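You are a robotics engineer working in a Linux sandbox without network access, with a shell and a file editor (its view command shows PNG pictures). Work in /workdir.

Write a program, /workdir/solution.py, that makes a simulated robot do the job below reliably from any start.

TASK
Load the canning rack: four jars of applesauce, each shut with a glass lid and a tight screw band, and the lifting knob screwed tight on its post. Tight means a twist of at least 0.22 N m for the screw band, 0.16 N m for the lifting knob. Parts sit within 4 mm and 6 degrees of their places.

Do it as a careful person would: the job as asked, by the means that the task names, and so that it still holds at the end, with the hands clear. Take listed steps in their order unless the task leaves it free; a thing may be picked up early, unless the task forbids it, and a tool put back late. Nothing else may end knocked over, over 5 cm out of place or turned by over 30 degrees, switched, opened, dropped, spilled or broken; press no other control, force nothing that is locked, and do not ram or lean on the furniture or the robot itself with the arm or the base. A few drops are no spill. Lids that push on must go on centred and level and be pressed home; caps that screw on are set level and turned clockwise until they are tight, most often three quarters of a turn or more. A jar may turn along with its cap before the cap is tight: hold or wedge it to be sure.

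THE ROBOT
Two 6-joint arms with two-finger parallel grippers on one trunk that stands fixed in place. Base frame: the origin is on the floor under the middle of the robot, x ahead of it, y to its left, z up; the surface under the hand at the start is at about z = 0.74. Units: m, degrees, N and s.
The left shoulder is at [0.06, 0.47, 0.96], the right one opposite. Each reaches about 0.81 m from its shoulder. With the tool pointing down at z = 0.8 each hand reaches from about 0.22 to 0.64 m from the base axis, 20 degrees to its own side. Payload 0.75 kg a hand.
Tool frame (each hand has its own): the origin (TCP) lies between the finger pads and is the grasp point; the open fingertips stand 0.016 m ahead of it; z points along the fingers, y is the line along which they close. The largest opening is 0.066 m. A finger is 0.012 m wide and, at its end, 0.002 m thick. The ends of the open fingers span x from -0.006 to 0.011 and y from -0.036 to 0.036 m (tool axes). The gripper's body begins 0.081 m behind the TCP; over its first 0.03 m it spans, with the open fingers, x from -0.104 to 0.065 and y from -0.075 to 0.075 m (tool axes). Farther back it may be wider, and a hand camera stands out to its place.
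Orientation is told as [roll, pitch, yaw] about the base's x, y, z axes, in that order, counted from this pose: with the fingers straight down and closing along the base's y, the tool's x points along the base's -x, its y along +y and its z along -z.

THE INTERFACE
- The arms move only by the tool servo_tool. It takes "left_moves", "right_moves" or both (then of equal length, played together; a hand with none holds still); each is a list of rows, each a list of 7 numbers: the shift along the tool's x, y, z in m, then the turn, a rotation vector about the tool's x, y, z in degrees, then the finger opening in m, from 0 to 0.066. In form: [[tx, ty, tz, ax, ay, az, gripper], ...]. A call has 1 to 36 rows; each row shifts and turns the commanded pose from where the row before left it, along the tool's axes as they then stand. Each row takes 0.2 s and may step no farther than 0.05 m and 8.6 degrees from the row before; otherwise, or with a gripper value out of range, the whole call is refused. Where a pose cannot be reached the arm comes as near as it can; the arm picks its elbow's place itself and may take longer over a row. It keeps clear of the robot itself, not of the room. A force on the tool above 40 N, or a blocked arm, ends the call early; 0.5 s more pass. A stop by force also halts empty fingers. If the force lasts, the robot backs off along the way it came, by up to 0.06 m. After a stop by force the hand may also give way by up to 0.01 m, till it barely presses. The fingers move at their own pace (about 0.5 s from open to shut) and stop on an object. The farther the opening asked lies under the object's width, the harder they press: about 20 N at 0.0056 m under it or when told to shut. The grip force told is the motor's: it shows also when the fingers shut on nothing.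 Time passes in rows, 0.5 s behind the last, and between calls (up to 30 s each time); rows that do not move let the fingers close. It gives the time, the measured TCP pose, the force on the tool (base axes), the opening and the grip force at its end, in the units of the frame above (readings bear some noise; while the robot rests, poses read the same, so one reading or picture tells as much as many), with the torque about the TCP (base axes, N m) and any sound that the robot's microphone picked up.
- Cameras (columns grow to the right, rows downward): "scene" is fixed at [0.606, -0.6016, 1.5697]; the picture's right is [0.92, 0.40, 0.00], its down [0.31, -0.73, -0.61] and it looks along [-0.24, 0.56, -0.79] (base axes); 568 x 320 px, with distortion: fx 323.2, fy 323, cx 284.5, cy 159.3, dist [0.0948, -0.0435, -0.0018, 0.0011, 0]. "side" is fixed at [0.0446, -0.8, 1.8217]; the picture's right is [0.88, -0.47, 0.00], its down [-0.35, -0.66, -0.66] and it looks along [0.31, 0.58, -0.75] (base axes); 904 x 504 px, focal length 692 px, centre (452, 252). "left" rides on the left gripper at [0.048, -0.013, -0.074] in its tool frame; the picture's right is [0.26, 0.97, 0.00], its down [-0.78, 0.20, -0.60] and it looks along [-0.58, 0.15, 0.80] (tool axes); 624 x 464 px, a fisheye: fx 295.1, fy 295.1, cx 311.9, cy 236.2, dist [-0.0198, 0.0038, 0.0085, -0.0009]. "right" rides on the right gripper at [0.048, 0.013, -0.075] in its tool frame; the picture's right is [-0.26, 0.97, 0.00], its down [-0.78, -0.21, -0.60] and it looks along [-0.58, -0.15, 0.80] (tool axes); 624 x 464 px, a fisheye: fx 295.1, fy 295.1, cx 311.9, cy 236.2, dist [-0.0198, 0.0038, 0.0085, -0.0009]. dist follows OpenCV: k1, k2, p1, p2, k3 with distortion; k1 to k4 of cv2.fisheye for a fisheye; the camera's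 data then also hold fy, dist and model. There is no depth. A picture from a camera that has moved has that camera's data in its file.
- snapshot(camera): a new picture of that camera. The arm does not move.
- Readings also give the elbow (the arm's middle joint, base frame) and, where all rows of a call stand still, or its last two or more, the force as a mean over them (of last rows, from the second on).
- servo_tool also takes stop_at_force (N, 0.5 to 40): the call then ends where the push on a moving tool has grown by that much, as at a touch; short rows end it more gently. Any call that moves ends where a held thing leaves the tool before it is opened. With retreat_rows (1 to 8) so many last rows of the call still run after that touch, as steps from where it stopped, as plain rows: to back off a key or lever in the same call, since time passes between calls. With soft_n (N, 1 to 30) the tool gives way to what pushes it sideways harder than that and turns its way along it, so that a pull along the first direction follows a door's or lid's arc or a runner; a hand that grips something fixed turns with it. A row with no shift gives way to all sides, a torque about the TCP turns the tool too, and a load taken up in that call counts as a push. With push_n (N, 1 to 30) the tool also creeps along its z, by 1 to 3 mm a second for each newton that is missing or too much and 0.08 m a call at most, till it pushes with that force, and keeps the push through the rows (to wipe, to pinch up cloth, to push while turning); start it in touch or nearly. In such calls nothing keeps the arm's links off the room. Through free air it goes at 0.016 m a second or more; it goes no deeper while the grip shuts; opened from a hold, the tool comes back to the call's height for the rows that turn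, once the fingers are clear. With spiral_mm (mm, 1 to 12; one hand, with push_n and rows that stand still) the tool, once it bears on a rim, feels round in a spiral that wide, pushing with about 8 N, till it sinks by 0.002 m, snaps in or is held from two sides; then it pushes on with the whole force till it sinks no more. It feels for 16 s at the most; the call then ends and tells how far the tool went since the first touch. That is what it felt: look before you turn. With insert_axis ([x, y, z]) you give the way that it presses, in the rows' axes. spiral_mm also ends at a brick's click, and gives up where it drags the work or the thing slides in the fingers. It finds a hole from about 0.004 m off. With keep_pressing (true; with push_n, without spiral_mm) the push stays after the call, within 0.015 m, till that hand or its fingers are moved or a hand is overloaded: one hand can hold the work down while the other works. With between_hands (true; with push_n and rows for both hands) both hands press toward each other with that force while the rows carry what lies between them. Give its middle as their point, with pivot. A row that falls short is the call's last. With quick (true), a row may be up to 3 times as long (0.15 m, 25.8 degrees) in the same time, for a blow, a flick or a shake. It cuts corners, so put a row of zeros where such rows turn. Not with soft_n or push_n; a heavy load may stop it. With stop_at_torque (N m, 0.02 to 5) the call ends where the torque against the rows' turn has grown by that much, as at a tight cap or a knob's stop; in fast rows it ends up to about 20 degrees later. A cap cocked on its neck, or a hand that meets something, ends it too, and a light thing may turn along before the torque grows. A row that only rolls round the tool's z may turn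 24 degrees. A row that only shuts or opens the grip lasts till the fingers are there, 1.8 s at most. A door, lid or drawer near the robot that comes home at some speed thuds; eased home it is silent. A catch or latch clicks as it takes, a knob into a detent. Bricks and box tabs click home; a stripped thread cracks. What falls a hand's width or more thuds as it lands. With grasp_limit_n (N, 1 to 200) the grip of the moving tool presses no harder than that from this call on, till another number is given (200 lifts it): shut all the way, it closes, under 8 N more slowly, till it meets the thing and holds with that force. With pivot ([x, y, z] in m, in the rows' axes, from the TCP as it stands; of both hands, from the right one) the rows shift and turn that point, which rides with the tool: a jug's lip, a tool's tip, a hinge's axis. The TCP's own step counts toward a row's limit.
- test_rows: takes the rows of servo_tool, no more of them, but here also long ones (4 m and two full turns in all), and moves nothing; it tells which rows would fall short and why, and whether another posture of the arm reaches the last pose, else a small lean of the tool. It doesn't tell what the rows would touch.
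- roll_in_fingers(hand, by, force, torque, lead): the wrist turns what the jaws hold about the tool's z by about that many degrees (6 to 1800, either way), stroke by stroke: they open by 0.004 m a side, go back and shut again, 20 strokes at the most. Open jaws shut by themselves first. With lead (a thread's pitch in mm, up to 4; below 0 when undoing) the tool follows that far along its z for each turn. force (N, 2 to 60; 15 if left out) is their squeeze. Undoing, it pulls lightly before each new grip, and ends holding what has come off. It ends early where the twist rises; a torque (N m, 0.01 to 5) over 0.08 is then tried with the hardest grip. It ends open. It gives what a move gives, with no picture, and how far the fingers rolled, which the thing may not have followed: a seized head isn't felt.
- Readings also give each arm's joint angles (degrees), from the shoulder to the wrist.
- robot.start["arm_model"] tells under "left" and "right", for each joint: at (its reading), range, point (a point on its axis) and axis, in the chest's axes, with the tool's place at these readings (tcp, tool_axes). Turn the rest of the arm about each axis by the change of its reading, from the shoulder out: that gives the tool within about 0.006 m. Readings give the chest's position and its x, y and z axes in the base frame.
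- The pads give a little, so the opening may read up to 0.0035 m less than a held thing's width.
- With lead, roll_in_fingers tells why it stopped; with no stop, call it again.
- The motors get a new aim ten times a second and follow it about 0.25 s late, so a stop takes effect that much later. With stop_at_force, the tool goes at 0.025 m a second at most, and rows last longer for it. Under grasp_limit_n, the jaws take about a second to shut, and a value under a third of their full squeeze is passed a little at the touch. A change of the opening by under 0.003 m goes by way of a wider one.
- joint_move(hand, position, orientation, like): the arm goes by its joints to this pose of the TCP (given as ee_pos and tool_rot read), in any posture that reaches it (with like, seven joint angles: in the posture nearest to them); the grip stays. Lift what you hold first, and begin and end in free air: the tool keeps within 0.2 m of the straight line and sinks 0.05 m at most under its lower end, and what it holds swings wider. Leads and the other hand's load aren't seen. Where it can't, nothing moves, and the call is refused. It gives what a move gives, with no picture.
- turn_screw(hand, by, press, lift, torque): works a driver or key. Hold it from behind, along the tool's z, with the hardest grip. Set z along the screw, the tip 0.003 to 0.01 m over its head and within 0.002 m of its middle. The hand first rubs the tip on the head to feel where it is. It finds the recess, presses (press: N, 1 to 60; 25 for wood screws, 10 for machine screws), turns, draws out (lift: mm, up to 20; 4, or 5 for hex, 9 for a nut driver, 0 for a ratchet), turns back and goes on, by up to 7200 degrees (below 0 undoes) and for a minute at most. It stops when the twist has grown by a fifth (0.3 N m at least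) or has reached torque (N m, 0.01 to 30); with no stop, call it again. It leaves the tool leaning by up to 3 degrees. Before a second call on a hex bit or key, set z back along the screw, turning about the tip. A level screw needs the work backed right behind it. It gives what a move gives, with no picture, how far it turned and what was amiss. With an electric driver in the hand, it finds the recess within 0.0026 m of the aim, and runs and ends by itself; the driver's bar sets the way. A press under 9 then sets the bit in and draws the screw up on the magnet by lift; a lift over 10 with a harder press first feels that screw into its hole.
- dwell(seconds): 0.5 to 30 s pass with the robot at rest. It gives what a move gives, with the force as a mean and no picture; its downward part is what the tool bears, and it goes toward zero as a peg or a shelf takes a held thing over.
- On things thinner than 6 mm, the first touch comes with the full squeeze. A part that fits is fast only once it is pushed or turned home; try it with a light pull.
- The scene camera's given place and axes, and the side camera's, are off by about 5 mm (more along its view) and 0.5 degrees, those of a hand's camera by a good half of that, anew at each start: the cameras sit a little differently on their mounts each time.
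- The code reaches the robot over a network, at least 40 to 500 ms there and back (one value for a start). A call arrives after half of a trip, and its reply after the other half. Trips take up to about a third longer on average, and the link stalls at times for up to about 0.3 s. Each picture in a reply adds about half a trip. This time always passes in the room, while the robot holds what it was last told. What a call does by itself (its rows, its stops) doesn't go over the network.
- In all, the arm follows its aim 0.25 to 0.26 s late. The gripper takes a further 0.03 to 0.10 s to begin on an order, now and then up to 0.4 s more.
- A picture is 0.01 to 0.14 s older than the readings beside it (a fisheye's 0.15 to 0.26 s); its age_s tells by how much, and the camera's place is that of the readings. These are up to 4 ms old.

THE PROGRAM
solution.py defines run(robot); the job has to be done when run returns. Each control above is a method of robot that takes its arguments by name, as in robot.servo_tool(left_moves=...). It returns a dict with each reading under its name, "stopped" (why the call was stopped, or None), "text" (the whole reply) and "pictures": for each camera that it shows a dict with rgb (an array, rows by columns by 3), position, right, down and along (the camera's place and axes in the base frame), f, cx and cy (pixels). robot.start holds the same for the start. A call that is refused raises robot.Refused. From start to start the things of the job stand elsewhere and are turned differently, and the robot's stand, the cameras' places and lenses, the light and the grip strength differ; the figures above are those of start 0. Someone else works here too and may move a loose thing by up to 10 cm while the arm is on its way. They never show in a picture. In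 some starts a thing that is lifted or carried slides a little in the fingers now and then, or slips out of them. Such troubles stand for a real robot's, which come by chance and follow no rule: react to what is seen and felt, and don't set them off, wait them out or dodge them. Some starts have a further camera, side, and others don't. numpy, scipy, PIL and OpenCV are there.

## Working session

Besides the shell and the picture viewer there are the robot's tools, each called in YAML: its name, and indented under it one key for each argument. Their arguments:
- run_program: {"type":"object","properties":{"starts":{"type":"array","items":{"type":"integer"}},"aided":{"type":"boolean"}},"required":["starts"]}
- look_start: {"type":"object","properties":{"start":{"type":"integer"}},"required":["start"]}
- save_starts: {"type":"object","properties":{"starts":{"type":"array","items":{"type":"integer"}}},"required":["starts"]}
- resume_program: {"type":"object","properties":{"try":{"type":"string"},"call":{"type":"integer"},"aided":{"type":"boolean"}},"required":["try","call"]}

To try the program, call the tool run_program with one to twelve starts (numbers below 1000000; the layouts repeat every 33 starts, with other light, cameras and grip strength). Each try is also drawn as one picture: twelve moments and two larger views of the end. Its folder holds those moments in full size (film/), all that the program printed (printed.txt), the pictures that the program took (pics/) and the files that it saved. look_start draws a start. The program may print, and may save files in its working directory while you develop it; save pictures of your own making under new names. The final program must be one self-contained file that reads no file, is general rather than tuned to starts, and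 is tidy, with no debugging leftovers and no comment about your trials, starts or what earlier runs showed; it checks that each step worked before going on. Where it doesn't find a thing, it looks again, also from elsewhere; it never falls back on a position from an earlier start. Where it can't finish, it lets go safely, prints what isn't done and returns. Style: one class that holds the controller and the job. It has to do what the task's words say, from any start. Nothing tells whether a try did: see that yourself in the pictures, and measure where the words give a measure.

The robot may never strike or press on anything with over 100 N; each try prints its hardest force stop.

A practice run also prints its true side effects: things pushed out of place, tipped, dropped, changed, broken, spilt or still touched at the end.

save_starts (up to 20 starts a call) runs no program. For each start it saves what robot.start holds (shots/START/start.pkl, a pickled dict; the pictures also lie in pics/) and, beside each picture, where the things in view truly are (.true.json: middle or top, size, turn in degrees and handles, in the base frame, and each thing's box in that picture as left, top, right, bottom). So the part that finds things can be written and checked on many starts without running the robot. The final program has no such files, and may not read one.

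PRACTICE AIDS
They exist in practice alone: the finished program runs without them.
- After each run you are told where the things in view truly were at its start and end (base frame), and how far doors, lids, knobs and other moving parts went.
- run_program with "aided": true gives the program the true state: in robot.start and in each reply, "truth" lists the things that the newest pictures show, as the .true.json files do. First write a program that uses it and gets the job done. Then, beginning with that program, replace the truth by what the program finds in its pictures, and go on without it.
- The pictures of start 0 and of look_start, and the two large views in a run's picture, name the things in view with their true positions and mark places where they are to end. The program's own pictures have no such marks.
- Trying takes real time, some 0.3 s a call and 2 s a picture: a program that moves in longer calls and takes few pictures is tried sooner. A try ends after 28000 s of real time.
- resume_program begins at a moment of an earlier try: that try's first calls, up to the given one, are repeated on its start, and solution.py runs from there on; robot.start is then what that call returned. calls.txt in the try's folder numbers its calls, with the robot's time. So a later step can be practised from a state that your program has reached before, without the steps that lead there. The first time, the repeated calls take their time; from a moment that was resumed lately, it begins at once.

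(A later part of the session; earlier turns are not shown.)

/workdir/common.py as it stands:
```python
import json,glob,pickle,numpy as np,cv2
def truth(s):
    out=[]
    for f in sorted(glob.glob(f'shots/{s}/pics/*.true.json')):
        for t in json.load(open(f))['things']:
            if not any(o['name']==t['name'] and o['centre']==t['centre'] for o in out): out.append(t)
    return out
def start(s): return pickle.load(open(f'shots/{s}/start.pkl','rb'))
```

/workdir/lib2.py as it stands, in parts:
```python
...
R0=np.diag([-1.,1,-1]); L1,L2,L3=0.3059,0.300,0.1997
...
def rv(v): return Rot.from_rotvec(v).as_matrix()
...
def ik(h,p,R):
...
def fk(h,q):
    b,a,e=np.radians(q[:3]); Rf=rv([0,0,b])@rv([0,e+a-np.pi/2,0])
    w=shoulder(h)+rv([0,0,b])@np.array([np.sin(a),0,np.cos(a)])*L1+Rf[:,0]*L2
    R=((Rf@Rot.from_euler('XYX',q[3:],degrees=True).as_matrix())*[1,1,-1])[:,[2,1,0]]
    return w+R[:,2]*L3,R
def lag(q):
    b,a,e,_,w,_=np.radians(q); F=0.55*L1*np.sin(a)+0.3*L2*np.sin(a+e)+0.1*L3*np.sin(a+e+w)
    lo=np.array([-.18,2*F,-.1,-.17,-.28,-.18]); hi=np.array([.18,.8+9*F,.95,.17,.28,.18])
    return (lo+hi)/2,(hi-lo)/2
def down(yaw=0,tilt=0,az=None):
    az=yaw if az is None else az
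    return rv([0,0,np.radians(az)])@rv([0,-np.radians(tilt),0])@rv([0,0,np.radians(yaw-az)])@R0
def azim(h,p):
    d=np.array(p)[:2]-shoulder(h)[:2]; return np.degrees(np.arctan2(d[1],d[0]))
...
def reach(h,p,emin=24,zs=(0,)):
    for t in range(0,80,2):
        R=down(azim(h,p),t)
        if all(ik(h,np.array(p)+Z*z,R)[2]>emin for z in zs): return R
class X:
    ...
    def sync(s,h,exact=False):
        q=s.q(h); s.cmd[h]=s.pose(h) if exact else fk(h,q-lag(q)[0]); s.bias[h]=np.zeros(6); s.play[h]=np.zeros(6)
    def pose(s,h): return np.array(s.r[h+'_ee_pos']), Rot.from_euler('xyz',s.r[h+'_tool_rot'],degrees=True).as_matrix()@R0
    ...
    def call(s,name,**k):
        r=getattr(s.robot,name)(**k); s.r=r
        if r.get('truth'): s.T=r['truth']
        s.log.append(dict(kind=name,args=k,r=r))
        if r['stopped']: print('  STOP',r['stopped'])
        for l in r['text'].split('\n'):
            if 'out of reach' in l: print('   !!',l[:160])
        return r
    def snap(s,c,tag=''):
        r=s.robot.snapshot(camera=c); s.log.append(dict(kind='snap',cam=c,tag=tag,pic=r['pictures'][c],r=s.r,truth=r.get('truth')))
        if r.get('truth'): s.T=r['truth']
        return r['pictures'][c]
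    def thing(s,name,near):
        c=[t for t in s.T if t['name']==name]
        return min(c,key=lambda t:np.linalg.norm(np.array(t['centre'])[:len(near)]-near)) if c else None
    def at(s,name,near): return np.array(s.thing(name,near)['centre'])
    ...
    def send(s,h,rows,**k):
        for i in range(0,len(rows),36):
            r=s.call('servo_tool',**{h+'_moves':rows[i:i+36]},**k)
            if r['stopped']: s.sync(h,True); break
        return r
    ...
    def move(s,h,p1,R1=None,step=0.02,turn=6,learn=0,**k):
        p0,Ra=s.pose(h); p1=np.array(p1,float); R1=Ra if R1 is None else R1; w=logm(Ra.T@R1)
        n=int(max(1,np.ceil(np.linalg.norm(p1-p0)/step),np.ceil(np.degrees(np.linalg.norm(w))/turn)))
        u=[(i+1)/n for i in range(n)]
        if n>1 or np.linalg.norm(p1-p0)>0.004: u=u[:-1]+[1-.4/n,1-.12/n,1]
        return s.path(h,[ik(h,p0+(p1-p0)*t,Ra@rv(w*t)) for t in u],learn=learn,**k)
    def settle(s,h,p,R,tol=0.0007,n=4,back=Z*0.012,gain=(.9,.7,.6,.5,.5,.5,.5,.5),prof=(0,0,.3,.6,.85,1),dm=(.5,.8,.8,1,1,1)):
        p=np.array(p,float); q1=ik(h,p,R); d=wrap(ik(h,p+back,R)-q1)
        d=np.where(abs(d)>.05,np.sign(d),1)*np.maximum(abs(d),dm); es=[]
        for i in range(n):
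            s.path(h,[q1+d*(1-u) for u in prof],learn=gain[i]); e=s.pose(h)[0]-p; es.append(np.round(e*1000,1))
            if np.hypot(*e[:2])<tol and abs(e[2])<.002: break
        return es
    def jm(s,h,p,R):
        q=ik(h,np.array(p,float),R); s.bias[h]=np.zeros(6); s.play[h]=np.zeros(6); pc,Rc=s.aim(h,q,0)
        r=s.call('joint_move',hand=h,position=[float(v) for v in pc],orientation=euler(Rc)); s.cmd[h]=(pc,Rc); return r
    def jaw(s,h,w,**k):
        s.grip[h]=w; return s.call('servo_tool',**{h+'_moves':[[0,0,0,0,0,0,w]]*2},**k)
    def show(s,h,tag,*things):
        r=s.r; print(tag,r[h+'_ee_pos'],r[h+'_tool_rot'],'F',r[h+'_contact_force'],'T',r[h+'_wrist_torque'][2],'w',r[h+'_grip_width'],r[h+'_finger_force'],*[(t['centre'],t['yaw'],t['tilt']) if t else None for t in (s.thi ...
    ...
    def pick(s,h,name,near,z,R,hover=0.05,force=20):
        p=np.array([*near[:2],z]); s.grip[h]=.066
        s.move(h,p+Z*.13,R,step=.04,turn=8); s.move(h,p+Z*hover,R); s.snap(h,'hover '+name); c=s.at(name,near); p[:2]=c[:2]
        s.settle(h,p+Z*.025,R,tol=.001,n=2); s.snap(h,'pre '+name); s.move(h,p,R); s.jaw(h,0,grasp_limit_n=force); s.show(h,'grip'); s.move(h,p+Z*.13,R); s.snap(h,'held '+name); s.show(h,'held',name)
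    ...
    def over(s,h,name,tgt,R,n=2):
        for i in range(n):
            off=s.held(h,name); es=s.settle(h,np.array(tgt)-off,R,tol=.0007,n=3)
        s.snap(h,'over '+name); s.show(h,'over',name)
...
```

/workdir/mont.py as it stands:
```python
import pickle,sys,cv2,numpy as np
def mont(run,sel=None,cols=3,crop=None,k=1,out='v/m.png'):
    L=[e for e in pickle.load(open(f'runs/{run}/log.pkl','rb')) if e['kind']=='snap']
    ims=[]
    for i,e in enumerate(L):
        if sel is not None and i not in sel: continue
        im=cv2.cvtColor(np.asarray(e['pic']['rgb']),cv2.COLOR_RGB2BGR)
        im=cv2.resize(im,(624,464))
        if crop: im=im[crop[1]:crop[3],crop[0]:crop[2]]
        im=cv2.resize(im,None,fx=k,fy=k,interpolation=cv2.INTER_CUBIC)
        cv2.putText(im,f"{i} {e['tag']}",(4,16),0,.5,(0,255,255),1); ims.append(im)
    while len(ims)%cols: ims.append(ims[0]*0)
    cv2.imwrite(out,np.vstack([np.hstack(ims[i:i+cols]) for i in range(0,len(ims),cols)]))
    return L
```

```bash
cd /workdir && head -4 runs/018_start1/printed.txt | cut -c1-220; python - <<'E'
import pickle,numpy as np
from lib2 import *
A=pickle.load(open('runs/018_start1/log.pkl','rb'))
for i,e in enumerate(A[:62]):
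    r=e['r']
    if e['kind']=='servo_tool':
        h='left' if 'left_moves' in e['args'] else 'right'; m=np.array(e['args'][h+'_moves'])
        print(i,h[0],r['time'],len(m),r[h+'_ee_pos'],r[h+'_joint angles'][1:6:2],'F',r[h+'_contact_force'],'last row',np.round(m[-1,:3]*1000,1), 'STOP' if r['stopped'] else '')
    else: print(i,'snap',e['tag'])
E
```

```text
tilt 27.999999999999996
grip [0.3685, -0.0094, 0.7872] [0.2, -28.1, 56.0] F [-2.4, -3.7, 0.2] T -0.01 w 0.0546 33.2
held [0.3679, -0.0098, 0.9122] [0.1, -27.6, 56.2] F [3.1, 4.5, -0.9] T -0.04 w 0.0546 32.7 ([0.369, -0.011, 0.899], 177.0, 0)
over [0.5783, -0.0481, 0.8089] [0.1, -27.8, 39.0] F [3.1, 2.4, -2.8] T -0.01 w 0.0546 32.5 ([0.578, -0.049, 0.796], 159.0, 0)
0 l 3.6 15 [0.2698, 0.4194, 0.9991] [-25.8, 126.8, 79.5] F [-1.4, 0.0, -3.1] last row [-3.6 -1.1 -0.6] 
1 r 7.0 14 [0.3673, -0.0098, 0.9164] [25.3, 86.8, 40.0] F [1.3, 1.9, 0.8] last row [-0.7 -2.1 -7.1] 
2 r 9.2 8 [0.3656, -0.0105, 0.8532] [30.6, 91.0, 30.9] F [-1.9, -1.4, -0.5] last row [-9.8 -0.9 -9.9] 
3 snap hover preserving jar
4 r 11.8 9 [0.3665, -0.0115, 0.8086] [35.4, 92.4, 24.6] F [-0.4, 0.9, -1.2] last row [-10.9   1.9  -9.4] 
5 r 14.2 9 [0.3685, -0.0097, 0.8129] [35.2, 92.1, 24.7] F [-2.1, -5.0, -0.1] last row [-10.9   1.9  -9.3] 
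6 snap pre preserving jar
7 r 16.3 7 [0.3689, -0.0097, 0.7871] [38.3, 92.3, 21.4] F [-0.5, -0.4, -0.6] last row [-11.5   1.5  -9. ] 
8 r 18.0 2 [0.3685, -0.0094, 0.7872] [38.3, 92.3, 21.4] F [-2.4, -3.7, 0.2] last row [0 0 0] 
9 r 21.1 12 [0.3679, -0.0098, 0.9122] [25.8, 86.7, 39.9] F [3.1, 4.5, -0.9] last row [ 8.8  0.5 10.4] 
10 snap held preserving jar
11 r 24.4 13 [0.5815, -0.0479, 0.9165] [54.2, 34.6, 63.5] F [0.3, 0.6, -2.0] last row [ -5.8   2.6 -10.4] 
12 r 26.8 9 [0.5803, -0.0498, 0.8321] [57.2, 44.9, 50.8] F [-0.3, -0.1, -1.9] last row [-12.    1.7 -14.2] 
13 snap above well
14 snap held
15 r 29.6 9 [0.5815, -0.0484, 0.8168] [58.1, 46.3, 47.6] F [-7.7, -5.0, -2.4] last row [-12.8   2.4 -13.8] 
16 snap held
17 r 32.1 9 [0.5806, -0.0461, 0.8178] [58.2, 45.9, 47.8] F [-7.1, -6.3, -2.6] last row [-12.8   2.4 -13.7] 
18 r 34.5 9 [0.5815, -0.0474, 0.8164] [58.3, 46.0, 47.6] F [-7.5, -6.1, -2.5] last row [-12.8   2.5 -13.8] 
19 r 36.9 9 [0.5783, -0.0481, 0.8089] [58.3, 47.5, 46.5] F [3.1, 2.4, -2.8] last row [-12.7   2.5 -13.8] 
20 snap over preserving jar
21 r 39.7 10 [0.5791, -0.0479, 0.7924] [59.6, 48.4, 43.7] F [-7.0, -6.3, -0.7] last row [-13.5   1.3 -13.3] 
22 snap in
23 r 41.1 2 [0.5797, -0.0465, 0.793] [59.6, 48.4, 43.3] F [3.9, 2.3, 0.1] last row [0. 0. 0.] 
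24 r 43.7 10 [0.5621, -0.0602, 0.889] [46.9, 53.9, 51.3] F [2.4, 2.2, -0.3] last row [3.6 1.  9.4] 
25 snap left
26 r 46.0 8 [0.5645, -0.0576, 0.9431] [45.8, 45.7, 60.1] F [8.9, 7.3, 1.5] last row [ 9.7 -0.6 14.3] 
27 r 49.9 16 [0.2705, -0.4177, 1.0079] [-26.5, 125.6, 80.6] F [-1.4, 0.0, -1.8] last row [-3.4  1.9 -0.5] 
28 l 53.9 17 [0.6819, 0.1956, 0.9145] [55.5, 33.0, 61.9] F [8.0, -3.7, 1.2] last row [ -6.2   2.6 -10.4] 
29 l 56.3 9 [0.6795, 0.1955, 0.8498] [56.9, 42.6, 51.1] F [10.7, -4.6, -0.7] last row [-12.1   1.  -14.4] 
30 snap hover preserving jar
31 l 59.0 10 [0.6831, 0.1929, 0.8245] [58.7, 44.6, 45.8] F [-9.0, 3.3, 4.8] last row [-13.2   2.5 -13.7] 
32 l 61.4 9 [0.6833, 0.1892, 0.823] [58.9, 44.8, 44.8] F [8.1, -5.2, 10.7] last row [-13.    2.5 -14. ] 
33 snap pre preserving jar
34 l 63.6 7 [0.6902, 0.185, 0.8226] [59.8, 43.7, 42.9] F [-8.8, -0.3, 18.4] last row [-11.7  -2.3 -12.9] 
35 l 64.5 2 [0.6919, 0.1918, 0.8138] [60.7, 43.6, 42.6] F [8.3, -2.7, 2.9] last row [0 0 0] STOP
36 l 67.5 12 [0.6774, 0.1921, 0.933] [51.3, 38.3, 58.5] F [10.3, -5.2, -1.4] last row [10.4  0.5 15.4] 
37 snap held preserving jar
38 l 70.7 11 [0.5773, 0.0452, 0.9363] [48.8, 42.5, 57.2] F [2.0, -2.6, -2.0] last row [ -5.5   1.6 -10.4] 
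39 l 73.2 10 [0.5844, 0.0423, 0.8592] [53.8, 47.9, 46.4] F [-7.4, 7.0, -2.9] last row [-11.9  -1.8 -14.2] 
40 snap above well
41 snap held
42 l 76.0 9 [0.5894, 0.0593, 0.8549] [53.6, 48.4, 48.0] F [8.1, -6.7, -2.0] last row [-11.4   2.4 -14.6] 
43 l 78.4 9 [0.5899, 0.0619, 0.8534] [53.5, 48.8, 47.9] F [-2.5, 1.1, -2.6] last row [-11.4   2.3 -14.6] 
44 l 80.8 9 [0.5902, 0.0602, 0.856] [53.5, 48.5, 48.0] F [-2.6, 1.2, -3.4] last row [-11.5   2.3 -14.5] 
45 snap held
46 l 83.5 9 [0.5925, 0.0616, 0.8566] [53.7, 47.9, 48.3] F [1.5, -1.3, -3.5] last row [-11.4   2.4 -14.6] 
47 l 85.8 9 [0.5925, 0.0623, 0.8576] [53.8, 47.3, 49.2] F [-6.7, 5.0, -4.5] last row [-11.4   2.3 -14.7] 
48 l 88.4 9 [0.5915, 0.0605, 0.8556] [53.9, 47.7, 48.5] F [-4.0, 3.3, -3.9] last row [-11.4   2.3 -14.6] 
49 snap over preserving jar
50 l 91.2 10 [0.591, 0.0598, 0.8425] [54.9, 48.2, 47.3] F [5.8, -5.2, -3.1] last row [-11.8   1.6 -14.4] 
51 snap in
52 l 92.8 2 [0.5914, 0.06, 0.8429] [54.9, 48.2, 47.2] F [7.0, -5.4, -1.7] last row [0. 0. 0.] 
53 l 95.4 10 [0.5656, 0.0792, 0.9507] [40.3, 55.0, 54.3] F [-4.3, 3.9, -3.5] last row [ 2.4 -1.3  9.7] 
54 snap left
55 l 97.8 8 [0.5566, 0.0858, 1.0138] [37.0, 48.7, 64.0] F [8.6, -5.7, 3.7] last row [-3.4 -2.2 -9.9] 
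56 l 100.2 9 [0.5218, 0.1958, 0.9247] [21.5, 91.6, 38.4] F [-4.1, 2.0, -2.6] last row [ 2.  -2.1  6.8] 
57 l 102.7 9 [0.5271, 0.1946, 0.867] [27.4, 94.2, 29.9] F [0.9, 0.1, -0.6] last row [ -9.   -0.9 -10.1] 
58 snap hover preserving jar
59 l 105.2 9 [0.5284, 0.1913, 0.8197] [32.9, 94.9, 23.8] F [-2.1, 0.6, -1.8] last row [-10.1   1.8  -9.6] 
60 l 107.7 9 [0.5265, 0.1935, 0.8217] [32.3, 95.4, 24.2] F [-0.7, 0.2, 0.1] last row [-10.    1.9  -9.7] 
61 snap pre preserving jar
```

```bash
cd /workdir && python - <<'E'
import pickle,numpy as np
from lib2 import *
from common import start
A=pickle.load(open('runs/018_start1/log.pkl','rb'))
S=start(1)
def P(r,h): return np.array(r[h+'_ee_pos']), Rot.from_euler('xyz',r[h+'_tool_rot'],degrees=True).as_matrix()@R0
cmd={h:fk(h,ik(h,*P(S,h))-lag(ik(h,*P(S,h)))[0]) for h in('left','right')}
for i,e in enumerate(A[:90]):
    r=e['r']
    if e['kind']!='servo_tool': continue
    h='left' if 'left_moves' in e['args'] else 'right'; m=np.array(e['args'][h+'_moves']); p,R=cmd[h]; zs=[]
    for row in m:
        pp=(p,R); p=p+R@row[:3]; R=R@rv(np.radians(row[3:6])); zs.append(p[2])
    cmd[h]=(p,R); q=ik(h,*P(r,h)); mid,half=lag(q)
    print(i,h[0],'z',r[h+'_ee_pos'][2],'cmd pre/final %.4f %.4f'%(pp[0][2],p[2]),'lag pre',np.round(q-ik(h,*pp),2)[[0,1,2,4]],'final',np.round(q-ik(h,p,R),2)[[0,1,2,4]],'model J2 %.2f+-%.2f'%(mid[1],half[1]))
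    if r['stopped']: cmd[h]=P(r,h); print(r['text'][-420:])
E
```

```text
0 l z 0.9991 cmd pre/final 1.0040 1.0047 lag pre [-0.71  1.59 -0.21 -0.05] final [-0.53  1.03  0.32  0.23] model J2 0.65+-0.56
1 r z 0.9164 cmd pre/final 0.9274 0.9339 lag pre [-0.16  0.43  0.96  0.32] final [0.02 1.51 0.44 0.04] model J2 1.46+-1.07
2 r z 0.8532 cmd pre/final 0.8607 0.8741 lag pre [0.   0.66 0.1  0.32] final [0.13 1.75 0.62 0.04] model J2 1.49+-1.09
4 r z 0.8086 cmd pre/final 0.8158 0.8292 lag pre [0.14 0.6  0.19 0.2 ] final [-0.04  1.71  0.72 -0.08] model J2 1.51+-1.11
5 r z 0.8129 cmd pre/final 0.8189 0.8323 lag pre [0.16 0.54 0.   0.4 ] final [-0.02  1.64  0.55  0.11] model J2 1.52+-1.11
7 r z 0.7871 cmd pre/final 0.7933 0.8067 lag pre [ 0.08  0.65 -0.1   0.31] final [-0.1   1.75  0.44  0.02] model J2 1.53+-1.12
8 r z 0.7872 cmd pre/final 0.8067 0.8067 lag pre [-0.08  1.74  0.43  0.04] final [-0.08  1.74  0.43  0.04] model J2 1.53+-1.12
9 r z 0.9122 cmd pre/final 0.9499 0.9364 lag pre [-0.04  3.11  1.21 -0.36] final [-0.05  2.05  0.67 -0.08] model J2 1.47+-1.08
11 r z 0.9165 cmd pre/final 0.9344 0.9463 lag pre [ 0.16  0.93  1.05 -0.11] final [-0.02  2.19  0.54  0.16] model J2 1.79+-1.28
12 r z 0.8321 cmd pre/final 0.8481 0.8664 lag pre [0.05 1.24 0.09 0.54] final [-0.12  2.5   0.66  0.25] model J2 1.79+-1.29
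15 r z 0.8168 cmd pre/final 0.8306 0.8489 lag pre [-0.02  1.02  0.13  0.57] final [-0.2   2.22  0.81  0.23] model J2 1.80+-1.29
17 r z 0.8178 cmd pre/final 0.8297 0.8479 lag pre [ 0.14  1.07 -0.33  0.87] final [-0.04  2.28  0.34  0.53] model J2 1.80+-1.29
18 r z 0.8164 cmd pre/final 0.8279 0.8461 lag pre [ 0.1   1.11 -0.41  0.73] final [-0.08  2.34  0.22  0.41] model J2 1.80+-1.29
19 r z 0.8089 cmd pre/final 0.8274 0.8457 lag pre [ 0.15  1.18  0.77 -0.26] final [-0.03  2.41  1.39 -0.58] model J2 1.79+-1.29
21 r z 0.7924 cmd pre/final 0.8007 0.8189 lag pre [-0.    0.45  0.34  0.41] final [-0.08  1.65  1.04  0.06] model J2 1.80+-1.29
23 r z 0.793 cmd pre/final 0.8189 0.8189 lag pre [-0.01  1.69  0.96 -0.31] final [-0.01  1.69  0.96 -0.31] model J2 1.80+-1.29
24 r z 0.889 cmd pre/final 0.9295 0.9196 lag pre [ 0.    3.43  0.28 -0.21] final [-0.06  2.23  0.74  0.09] model J2 1.72+-1.24
26 r z 0.9431 cmd pre/final 0.9887 0.9714 lag pre [-0.12  3.36  1.15 -0.47] final [-0.01  2.23  0.45 -0.12] model J2 1.72+-1.24
27 r z 1.0079 cmd pre/final 1.0140 1.0147 lag pre [ 0.45  1.27  0.26 -0.25] final [0.27 0.71 0.78 0.03] model J2 0.65+-0.56
28 l z 0.9145 cmd pre/final 0.9292 0.9413 lag pre [ 0.13  1.37 -0.37  0.58] final [-0.05  2.65 -0.89  0.86] model J2 1.80+-1.29
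29 l z 0.8498 cmd pre/final 0.8628 0.8814 lag pre [-0.02  0.95  0.23  0.11] final [-0.07  2.24  0.75 -0.17] model J2 1.80+-1.29
31 l z 0.8245 cmd pre/final 0.8179 0.8365 lag pre [ 0.04 -0.44 -0.31  0.45] final [-0.14  0.85  0.21  0.17] model J2 1.81+-1.30
32 l z 0.823 cmd pre/final 0.8066 0.8252 lag pre [-0.23 -1.17 -0.26 -0.39] final [-0.41  0.23  0.07 -0.58] model J2 1.81+-1.30
34 l z 0.8226 cmd pre/final 0.7756 0.7926 lag pre [-0.8  -3.23 -1.14 -0.33] final [-0.63 -1.77 -1.16 -0.47] model J2 1.82+-1.30
35 l z 0.8138 cmd pre/final 0.7926 0.7926 lag pre [-0.26 -1.02 -1.12 -0.75] final [-0.26 -1.02 -1.12 -0.75] model J2 1.82+-1.30
, 80.5, 13.7]
right_elbow: [-0.0198, -0.49, 1.2521]
left joints allow a turn about the tool's z of: [170.0, -170.0]
chest position: [-0.0, -0.0, 0.9602]
chest axes: [[1.0, 0.0, 0.0001], [0.0, 1.0, 0.0], [-0.0001, 0.0, 1.0]]
stops so far: 1, the hardest at 40 N
stopped in row 1 (left hand): the force on the tool passed its limit at 40 N (the readings are from after the stop); the commanded pose is now the measured one
36 l z 0.933 cmd pre/final 0.9617 0.9432 lag pre [-0.37  2.25  0.23  0.24] final [-0.37  0.56  0.46  0.17] model J2 1.77+-1.27
38 l z 0.9363 cmd pre/final 0.9333 0.9450 lag pre [-0.26 -1.16  1.49  0.02] final [-0.43  0.31  0.6   0.47] model J2 1.75+-1.26
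39 l z 0.8592 cmd pre/final 0.8470 0.8654 lag pre [-0.48 -1.28  0.31  0.44] final [-0.29  0.27  0.33  0.4 ] model J2 1.78+-1.28
42 l z 0.8549 cmd pre/final 0.8480 0.8663 lag pre [-0.25 -0.74  0.13  0.48] final [-0.41  0.82  0.14  0.43] model J2 1.78+-1.28
43 l z 0.8534 cmd pre/final 0.8480 0.8662 lag pre [-0.2  -0.72  0.31  0.48] final [-0.37  0.84  0.33  0.42] model J2 1.77+-1.27
44 l z 0.856 cmd pre/final 0.8480 0.8663 lag pre [-0.34 -0.8   0.01  0.69] final [-0.5   0.76  0.03  0.64] model J2 1.78+-1.28
46 l z 0.8566 cmd pre/final 0.8489 0.8672 lag pre [-0.24 -0.95  0.43  0.27] final [-0.4   0.62  0.43  0.22] model J2 1.78+-1.28
47 l z 0.8576 cmd pre/final 0.8489 0.8672 lag pre [-0.18 -0.89 -0.    0.95] final [-0.35  0.68  0.    0.9 ] model J2 1.78+-1.28
48 l z 0.8556 cmd pre/final 0.8489 0.8672 lag pre [-0.22 -0.83  0.31  0.51] final [-0.38  0.74  0.31  0.46] model J2 1.78+-1.28
50 l z 0.8425 cmd pre/final 0.8375 0.8559 lag pre [-0.3  -0.69  0.27  0.7 ] final [-0.46  0.88  0.28  0.65] model J2 1.78+-1.28
52 l z 0.8429 cmd pre/final 0.8559 0.8559 lag pre [-0.44  0.83  0.33  0.55] final [-0.44  0.83  0.33  0.55] model J2 1.78+-1.28
53 l z 0.9507 cmd pre/final 0.9666 0.9572 lag pre [-0.55  1.39  0.07 -0.02] final [-0.47  0.04  0.82  0.16] model J2 1.67+-1.21
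55 l z 1.0138 cmd pre/final 1.0104 1.0206 lag pre [-0.49 -1.11  1.3  -0.16] final [-0.3   0.24  0.54  0.21] model J2 1.64+-1.19
56 l z 0.9247 cmd pre/final 0.9341 0.9272 lag pre [-0.46  1.14 -0.34  0.54] final [-0.28  0.02  0.3   0.21] model J2 1.41+-1.04
57 l z 0.867 cmd pre/final 0.8544 0.8675 lag pre [-0.21 -1.3  -0.28  0.82] final [-0.14 -0.07  0.03  0.6 ] model J2 1.45+-1.07
59 l z 0.8197 cmd pre/final 0.8096 0.8227 lag pre [-0.12 -1.12 -0.07  0.54] final [-0.3   0.12  0.23  0.34] model J2 1.49+-1.09
60 l z 0.8217 cmd pre/final 0.8094 0.8225 lag pre [-0.1  -1.23 -0.4   0.93] final [-0.27  0.02 -0.09  0.71] model J2 1.48+-1.09
62 l z 0.7976 cmd pre/final 0.7844 0.7976 lag pre [-0.18 -1.31 -0.31  0.59] final [-0.36 -0.06 -0.01  0.38] model J2 1.50+-1.10
63 l z 0.7977 cmd pre/final 0.7976 0.7976 lag pre [-0.41 -0.09  0.03  0.37] final [-0.41 -0.09  0.03  0.37] model J2 1.50+-1.10
64 l z 0.9228 cmd pre/final 0.9400 0.9269 lag pre [-0.32  1.19  0.93  0.01] final [-0.14 -0.03  0.61  0.25] model J2 1.40+-1.03
66 l z 0.9318 cmd pre/final 0.9300 0.9419 lag pre [-0.31 -1.58  2.62 -0.99] final [-0.47 -0.09  1.75 -0.57] model J2 1.76+-1.26
67 l z 0.8506 cmd pre/final 0.8462 0.8622 lag pre [-0.46 -0.9   0.77  0.53] final [-0.25  0.66  0.47  0.47] model J2 1.78+-1.28
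70 l z 0.8339 cmd pre/final 0.8289 0.8476 lag pre [-0.21 -0.94  0.9   0.  ] final [-0.35  0.7   0.78  0.02] model J2 1.81+-1.30
71 l z 0.8342 cmd pre/final 0.8289 0.8476 lag pre [-0.25 -0.67  0.27  0.46] final [-0.4   0.98  0.15  0.47] model J2 1.81+-1.30
72 l z 0.8331 cmd pre/final 0.8288 0.8476 lag pre [-0.14 -0.86  0.82  0.16] final [-0.28  0.79  0.71  0.17] model J2 1.81+-1.29
74 l z 0.8326 cmd pre/final 0.8294 0.8481 lag pre [-0.26 -0.53  0.36  0.36] final [-0.4   1.11  0.25  0.37] model J2 1.81+-1.30
75 l z 0.8319 cmd pre/final 0.8294 0.8481 lag pre [-0.21 -0.84  1.04  0.17] final [-0.36  0.8   0.93  0.18] model J2 1.80+-1.29
76 l z 0.8359 cmd pre/final 0.8294 0.8481 lag pre [-0.29 -1.08  0.86  0.24] final [-0.44  0.56  0.74  0.25] model J2 1.81+-1.30
78 l z 0.8224 cmd pre/final 0.8163 0.8350 lag pre [-0.37 -1.08  0.91  0.31] final [-0.31  0.57  0.79  0.33] model J2 1.81+-1.30
80 l z 0.8219 cmd pre/final 0.8350 0.8350 lag pre [-0.32  0.53  1.05 -0.2 ] final [-0.32  0.53  1.05 -0.2 ] model J2 1.81+-1.30
81 l z 0.932 cmd pre/final 0.9463 0.9363 lag pre [-0.44  1.45 -0.38  0.28] final [-0.34  0.06  0.41  0.43] model J2 1.72+-1.24
83 l z 0.9896 cmd pre/final 0.9905 1.0014 lag pre [-0.45 -0.21  0.34  0.56] final [-0.31  1.2  -0.46  0.96] model J2 1.70+-1.22
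84 l z 0.9209 cmd pre/final 0.9259 0.9206 lag pre [-0.38  0.7  -0.15  0.26] final [-0.2  -0.38  0.48  0.3 ] model J2 1.34+-1.00
85 l z 0.8615 cmd pre/final 0.8497 0.8609 lag pre [-0.04 -1.4  -0.1   0.36] final [-0.21 -0.22  0.22  0.13] model J2 1.39+-1.03
87 l z 0.8169 cmd pre/final 0.8048 0.8161 lag pre [-0.02 -1.31 -0.35  0.83] final [-0.19 -0.11 -0.04  0.61] model J2 1.43+-1.05
88 l z 0.8157 cmd pre/final 0.8046 0.8159 lag pre [ 0.07 -1.45  0.13  0.4 ] final [-0.1  -0.24  0.44  0.16] model J2 1.42+-1.05
```

```bash
cd /workdir
python - <<'E'
s=open('lib2.py').read()
s=s.replace("        if r['stopped']: print('  STOP',r['stopped'])\n","        if r['stopped']:\n            print('  STOP',r['stopped'][:150])\n            for h in('left','right'):\n                if h+'_moves' in k or k.get('hand')==h: s.sync(h)\n")
s=s.replace("if r['stopped']: s.sync(h,True); break","if r['stopped']: break")
open('lib2.py','w').write(s)
E
cat > exp10.py <<'E'
def main(x):
    h='left'; C=np.array([.534,-.001]); R=reach(h,[*C,.84],zs=(0,.06)); x.grip[h]=.04
    x.jm(h,[*C,.93],R); x.move(h,[*C,.885],R,learn=.8); x.snap(h,'post'); x.settle(h,[*C,.865],R,tol=.0015,n=2); x.snap(h,'post')
    x.move(h,[*C,.842],R); x.snap(h,'post in'); x.jaw(h,0); x.show(h,'post',RK); p=x.pose(h)[0]
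    D=np.array([-.034,.111,0])
    for i in range(3):
        x.move(h,p+D*(i+1)/3,R,step=.006,relax=False); x.snap(h,'drag'); x.show(h,'drag',RK)
    x.jaw(h,.04); x.move(h,x.pose(h)[0]+Z*.08,R); x.snap(h,'dragged'); C=x.at(RK,C)[:2]
    k=[.349,.069]; x.jm(h,[*k,.93],down(azim(h,k)))
    x.pick(h,K,k,.771,down(azim(h,k)),force=200)
    R=down(azim(h,C)); x.move(h,[*k,.93],R); x.move(h,[*C,.93],R); x.move(h,[*C,.905],R,learn=.8)
    x.over(h,K,[*C,.857+.017+.004],R)
E
cat lib2.py exp10.py > solution.py
```

```text
(no output)
```

resume_program:
  try: "runs/018_start1"
  call: 113
  aided: true

```text
start 1: the program ran to its end; ended at 254 s after 40 calls; force stops 1, the hardest at 50 N; side effects: can knob is still touched; picture: runs/019_start1/film.png
truly, at the start (base frame, m): canning rack middle [0.534, -0.001, 0.798], turned -90.0 degrees; preserving jar middle [0.525, 0.194, 0.774], turned 85.0 degrees; glass lid middle [0.355, -0.405, 0.746], turned -174.0 degrees; preserving jar middle [0.368, -0.01, 0.774], turned 177.0 degrees; glass lid middle [0.333, -0.218, 0.754], turned -96.0 degrees; preserving jar middle [0.437, 0.19, 0.774], turned -146.0 degrees; glass lid middle [0.501, -0.212, 0.754], turned 82.0 degrees; preserving jar middle [0.681, 0.195, 0.774], turned -171.0 degrees; glass lid middle [0.568, -0.212, 0.754], turned -111.0 degrees; screw band middle [0.345, -0.315, 0.75], turned 112.0 degrees; screw band middle [0.45, -0.357, 0.75], turned 31.0 degrees; screw band middle [0.668, -0.357, 0.75], turned 165.0 degrees; screw band middle [0.562, -0.323, 0.75], turned 160.0 degrees; lifting knob middle [0.349, 0.069, 0.757], turned 164.0 degrees; lid board middle [0.463, -0.207, 0.744], turned 82.0 degrees; gear head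 middle [0.448, -0.435, 0.766], turned -90.0 degrees
truly, at the end (base frame, m): canning rack middle [0.496, 0.112, 0.798], turned -93.0 degrees; preserving jar middle [0.501, -0.154, 0.769], turned -3.0 degrees; glass lid middle [0.355, -0.405, 0.746], turned -174.0 degrees; preserving jar middle [0.54, 0.062, 0.779], turned 155.0 degrees; glass lid middle [0.333, -0.218, 0.754], turned -96.0 degrees; preserving jar middle [0.423, 0.222, 0.774], turned -137.0 degrees; glass lid middle [0.501, -0.213, 0.754], turned 82.0 degrees; preserving jar middle [0.546, 0.156, 0.779], turned -171.0 degrees; glass lid middle [0.568, -0.212, 0.754], turned -111.0 degrees; screw band middle [0.345, -0.315, 0.75], turned 112.0 degrees; screw band middle [0.45, -0.357, 0.75], turned 31.0 degrees; screw band middle [0.668, -0.357, 0.75], turned 165.0 degrees; screw band middle [0.562, -0.323, 0.75], turned 160.0 degrees; lifting knob middle [0.495, 0.111, 0.875], turned 178.0 degrees; gear head middle [0.448, -0.435, 0.766], turned -90.0 degrees; mashing paddle middle [0.405, -0.518, 0.757], turned 110.0 degrees
post [0.5339, -0.0005, 0.8405] [0.2, -27.8, -45.0] F [-5.4, 4.9, 0.5] T -0.01 w 0.0094 33.0 ([0.532, 0.005, 0.798], -88.0, 0)
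drag [0.5203, 0.033, 0.8408] [-0.2, -28.4, -45.2] F [9.2, -11.8, 0.6] T -0.08 w 0.0094 32.8 ([0.519, 0.039, 0.798], -90.0, 0)
drag [0.5084, 0.07, 0.8409] [0.0, -28.3, -45.3] F [8.6, -11.3, 0.3] T -0.09 w 0.0094 33.1 ([0.507, 0.076, 0.798], -92.0, 0)
drag [0.4974, 0.1059, 0.8411] [0.1, -28.5, -45.7] F [5.0, -9.3, -0.4] T -0.08 w 0.0092 32.7 ([0.496, 0.112, 0.798], -93.0, 0)
grip [0.3491, 0.068, 0.7699] [0.0, 0.1, -54.3] F [-3.1, 3.5, -0.2] T 0.03 w 0.0342 33.0
held [0.3491, 0.0674, 0.8984] [-0.1, 0.2, -54.2] F [3.5, -5.6, -0.8] T 0.0 w 0.0342 33.4 ([0.349, 0.068, 0.887], 164.0, 0)
over [0.4939, 0.1109, 0.8867] [0.1, 0.2, -39.2] F [-3.5, 2.7, -1.8] T 0.02 w 0.0342 32.8 ([0.495, 0.111, 0.875], 178.0, 0)
```

```bash
cd /workdir && head -3 runs/019_start1/printed.txt | cut -c1-250; python - <<'E'
from mont import *
L=mont('019_start1',[0,1,2,6,7,12],cols=3)
A=pickle.load(open('runs/019_start1/log.pkl','rb'))
for i,e in enumerate(A[:24]):
    r=e['r']
    if e['kind']=='snap': print(i,'snap',e['tag'],[t['centre'] for t in e['truth'] if t['name']=='preserving jar'])
    else: print(i,e['kind'],r['time'],r['left_ee_pos'],r['left_joint angles'],r['left_contact_force'],r['stopped'],[l for l in r['text'].split('\n') if not l.startswith(('left_','right_','chest','time')) and 'joints allow' not in l])
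E
```

```text
post [0.5339, -0.0005, 0.8405] [0.2, -27.8, -45.0] F [-5.4, 4.9, 0.5] T -0.01 w 0.0094 33.0 ([0.532, 0.005, 0.798], -88.0, 0)
drag [0.5203, 0.033, 0.8408] [-0.2, -28.4, -45.2] F [9.2, -11.8, 0.6] T -0.08 w 0.0094 32.8 ([0.519, 0.039, 0.798], -90.0, 0)
drag [0.5084, 0.07, 0.8409] [0.0, -28.3, -45.3] F [8.6, -11.3, 0.3] T -0.09 w 0.0094 33.1 ([0.507, 0.076, 0.798], -92.0, 0)
0 joint_move 192.7 [0.5323, -0.0026, 0.9478] [45.0, 51.6, 0.0, 34.1, 0.1, 65.3, 0.0] [2.2, -2.0, 1.9] None ['stops so far: 1, the hardest at 50 N']
1 servo_tool 195.1 [0.5343, 0.0002, 0.8853] [44.8, 53.1, 0.0, 42.8, -0.2, 56.2, 0.1] [4.4, -5.2, 1.2] None ['stops so far: 1, the hardest at 50 N']
2 snap post [[0.501, -0.154, 0.769], [0.58, -0.039, 0.779], [0.439, 0.186, 0.774], [0.576, 0.055, 0.779]]
3 servo_tool 197.7 [0.5314, -0.0021, 0.8642] [45.0, 54.0, 0.0, 45.0, 0.1, 53.2, 0.0] [-5.1, 5.9, -1.1] None ['stops so far: 1, the hardest at 50 N']
4 servo_tool 200.1 [0.5365, -0.0026, 0.8662] [44.8, 54.8, 0.0, 43.4, 0.0, 53.6, -0.2] [5.4, -5.0, 0.4] None ['stops so far: 1, the hardest at 50 N']
5 snap post [[0.501, -0.154, 0.769], [0.58, -0.039, 0.779], [0.439, 0.186, 0.774], [0.576, 0.055, 0.779]]
6 servo_tool 202.3 [0.534, -0.0009, 0.8404] [44.8, 55.7, 0.0, 46.3, 0.1, 50.1, -0.1] [-3.5, 3.6, -0.9] None ['stops so far: 1, the hardest at 50 N']
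7 snap post in [[0.501, -0.154, 0.769], [0.58, -0.039, 0.779], [0.439, 0.186, 0.774], [0.576, 0.055, 0.779]]
8 servo_tool 203.8 [0.5339, -0.0005, 0.8405] [44.8, 55.7, 0.0, 46.3, -0.1, 50.3, -0.1] [-5.4, 4.9, 0.5] None ['stops so far: 1, the hardest at 50 N']
9 servo_tool 206.6 [0.5203, 0.033, 0.8408] [43.1, 46.8, 0.0, 63.8, 1.8, 41.1, -3.3] [9.2, -11.8, 0.6] None ['stops so far: 1, the hardest at 50 N']
10 snap drag [[0.501, -0.154, 0.769], [0.565, -0.008, 0.779], [0.439, 0.186, 0.774], [0.565, 0.086, 0.779]]
11 servo_tool 209.6 [0.5084, 0.07, 0.8409] [41.1, 40.0, 0.0, 76.7, 3.5, 35.2, -6.7] [8.6, -11.3, 0.3] None ['stops so far: 1, the hardest at 50 N']
12 snap drag [[0.501, -0.154, 0.769], [0.552, 0.027, 0.779], [0.438, 0.188, 0.774], [0.555, 0.121, 0.779]]
13 servo_tool 212.6 [0.4974, 0.1059, 0.8411] [38.6, 34.5, 0.0, 87.1, 6.5, 30.4, -11.8] [5.0, -9.3, -0.4] None ['stops so far: 1, the hardest at 50 N']
14 snap drag [[0.501, -0.154, 0.769], [0.54, 0.062, 0.779], [0.423, 0.221, 0.774], [0.546, 0.155, 0.779]]
15 servo_tool 213.9 [0.5002, 0.1111, 0.8408] [38.0, 34.4, 0.0, 87.1, 6.4, 30.7, -11.6] [5.5, -3.8, -3.9] None ['stops so far: 1, the hardest at 50 N']
16 servo_tool 216.3 [0.5005, 0.1119, 0.9202] [38.0, 27.7, 0.0, 82.1, 4.9, 42.4, -9.6] [5.7, -3.4, 0.3] None ['stops so far: 1, the hardest at 50 N']
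17 snap dragged [[0.501, -0.154, 0.769], [0.54, 0.062, 0.779], [0.423, 0.222, 0.774], [0.546, 0.156, 0.779]]
18 joint_move 218.0 [0.3499, 0.0692, 0.9388] [54.1, 28.6, 0.0, 72.3, 0.1, 77.9, -0.2] [-6.0, 7.8, -2.0] None ['stops so far: 1, the hardest at 50 N']
19 servo_tool 219.8 [0.3481, 0.0695, 0.9027] [54.4, 31.0, 0.0, 75.4, -0.3, 73.7, 0.3] [-3.5, 4.5, -1.9] None ['stops so far: 1, the hardest at 50 N']
20 servo_tool 222.4 [0.3494, 0.0692, 0.8219] [54.2, 37.3, 0.0, 80.8, 0.0, 61.9, 0.1] [0.2, 1.9, -1.0] None ['stops so far: 1, the hardest at 50 N']
21 snap hover lifting knob [[0.501, -0.154, 0.769], [0.54, 0.062, 0.779], [0.423, 0.222, 0.774], [0.546, 0.156, 0.779]]
22 servo_tool 225.0 [0.3487, 0.0695, 0.7976] [54.2, 39.6, 0.0, 81.7, 0.0, 58.6, -0.1] [-2.3, 2.3, -1.2] None ['stops so far: 1, the hardest at 50 N']
23 snap pre lifting knob [[0.501, -0.154, 0.769], [0.54, 0.062, 0.779], [0.423, 0.222, 0.774], [0.546, 0.156, 0.779]]
```

View /workdir/v/m.png

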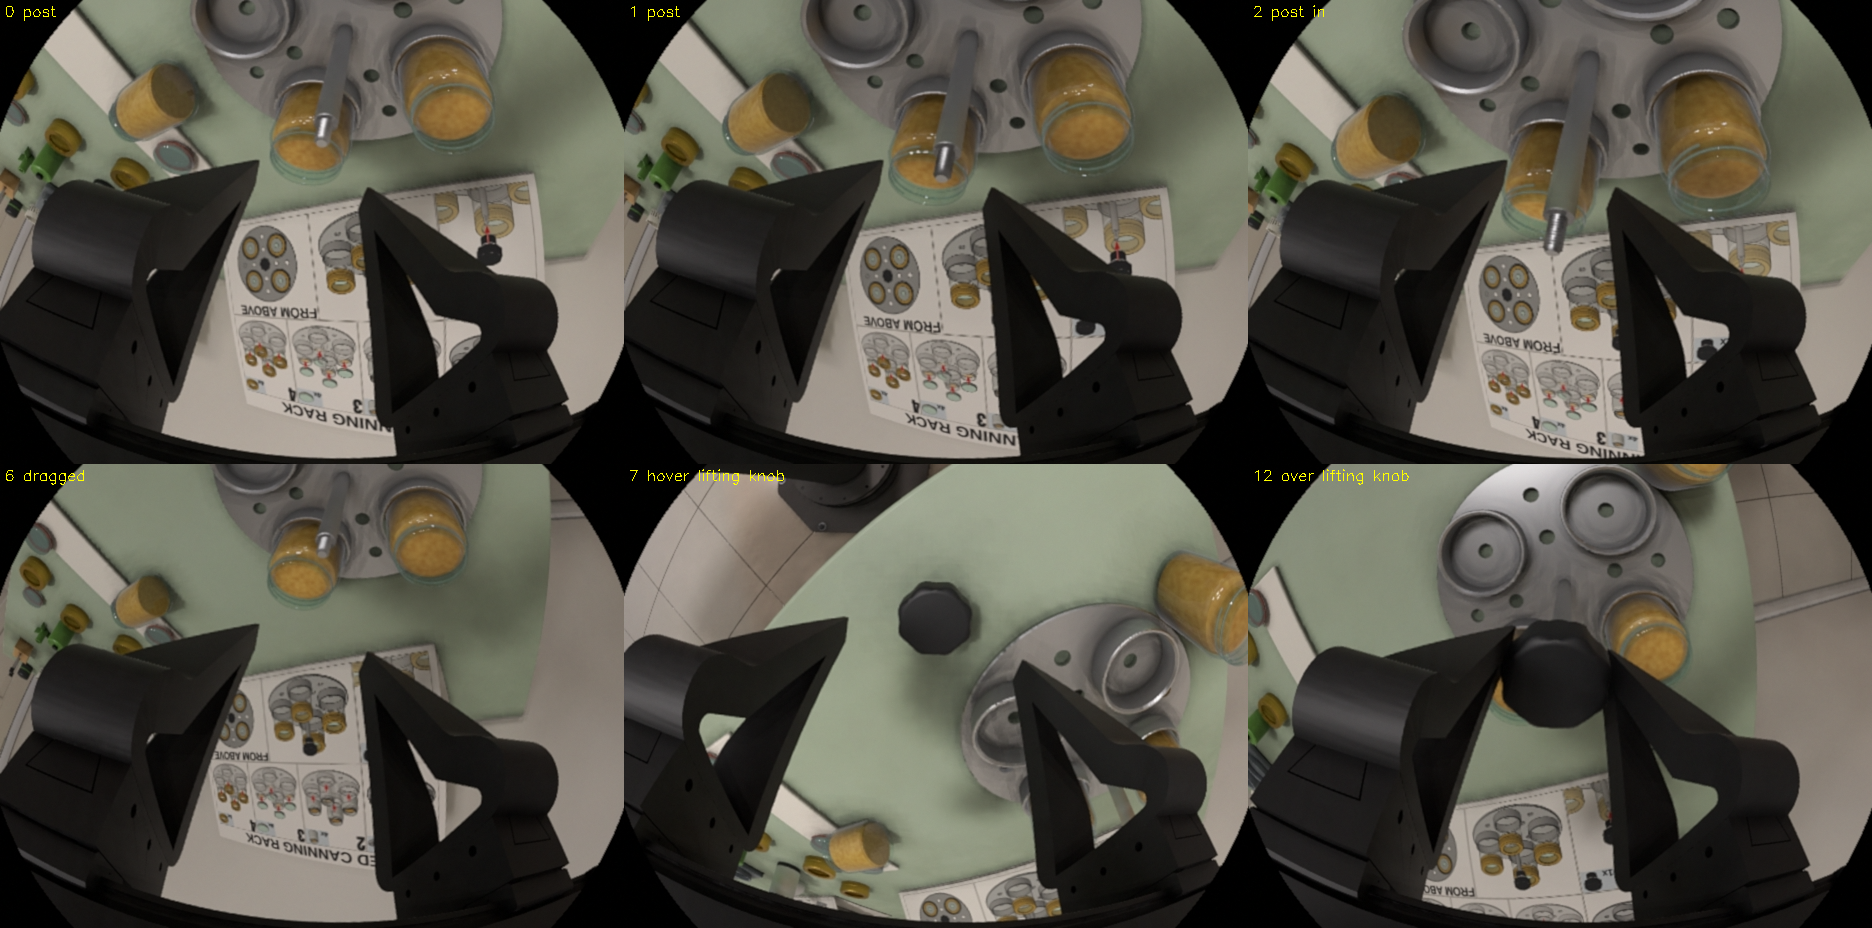

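```bash
cd /workdir; tail -1 runs/019_start1/calls.txt; cat > exp11.py <<'E'
def main(x):
    h='left'; C=[.496,.112]
    def sh(tag):
        x.snap(h,tag); r=x.r; b=x.thing(K,C); j=x.thing(RK,C)
        print(tag,r['left_ee_pos'],r['left_tool_rot'][2],r['left_contact_force'],'T',r['left_wrist_torque'][2],'k',b['centre'],b['yaw'],b['tilt'],'r',j['centre'][:2],j['yaw'],'rel',(j['yaw']-b['yaw'])%360)
    sh('0'); p,R=x.pose(h); x.jm(h,p+Z*.015,R); C=x.at(RK,C)[:2]
    x.over(h,K,[*C,.878],R); p=x.pose(h)[0]
    for d in (.004,.008,.013):
        x.move(h,p-Z*d,R,step=.004,relax=False); sh('down')
    for k in range(3):
        for i in range(3 if k==0 else 6):
            x.call('servo_tool',left_moves=[[0,0,0.00005,0,0,18,0]]*3); sh('cw')
        x.call('servo_tool',left_moves=[[0,0,-0.004,0,0,0,0]]*2+[[0,0,0,0,0,0,.05]]*3+[[0,0,0,0,0,-20,.05]]*16+[[0,0,0,0,0,0,0]]*3+[[0,0,0.004,0,0,0,0]]*2); sh('regrip')
E
cat lib2.py exp11.py > solution.py
```

```text
153 253.9 s snapshot
```

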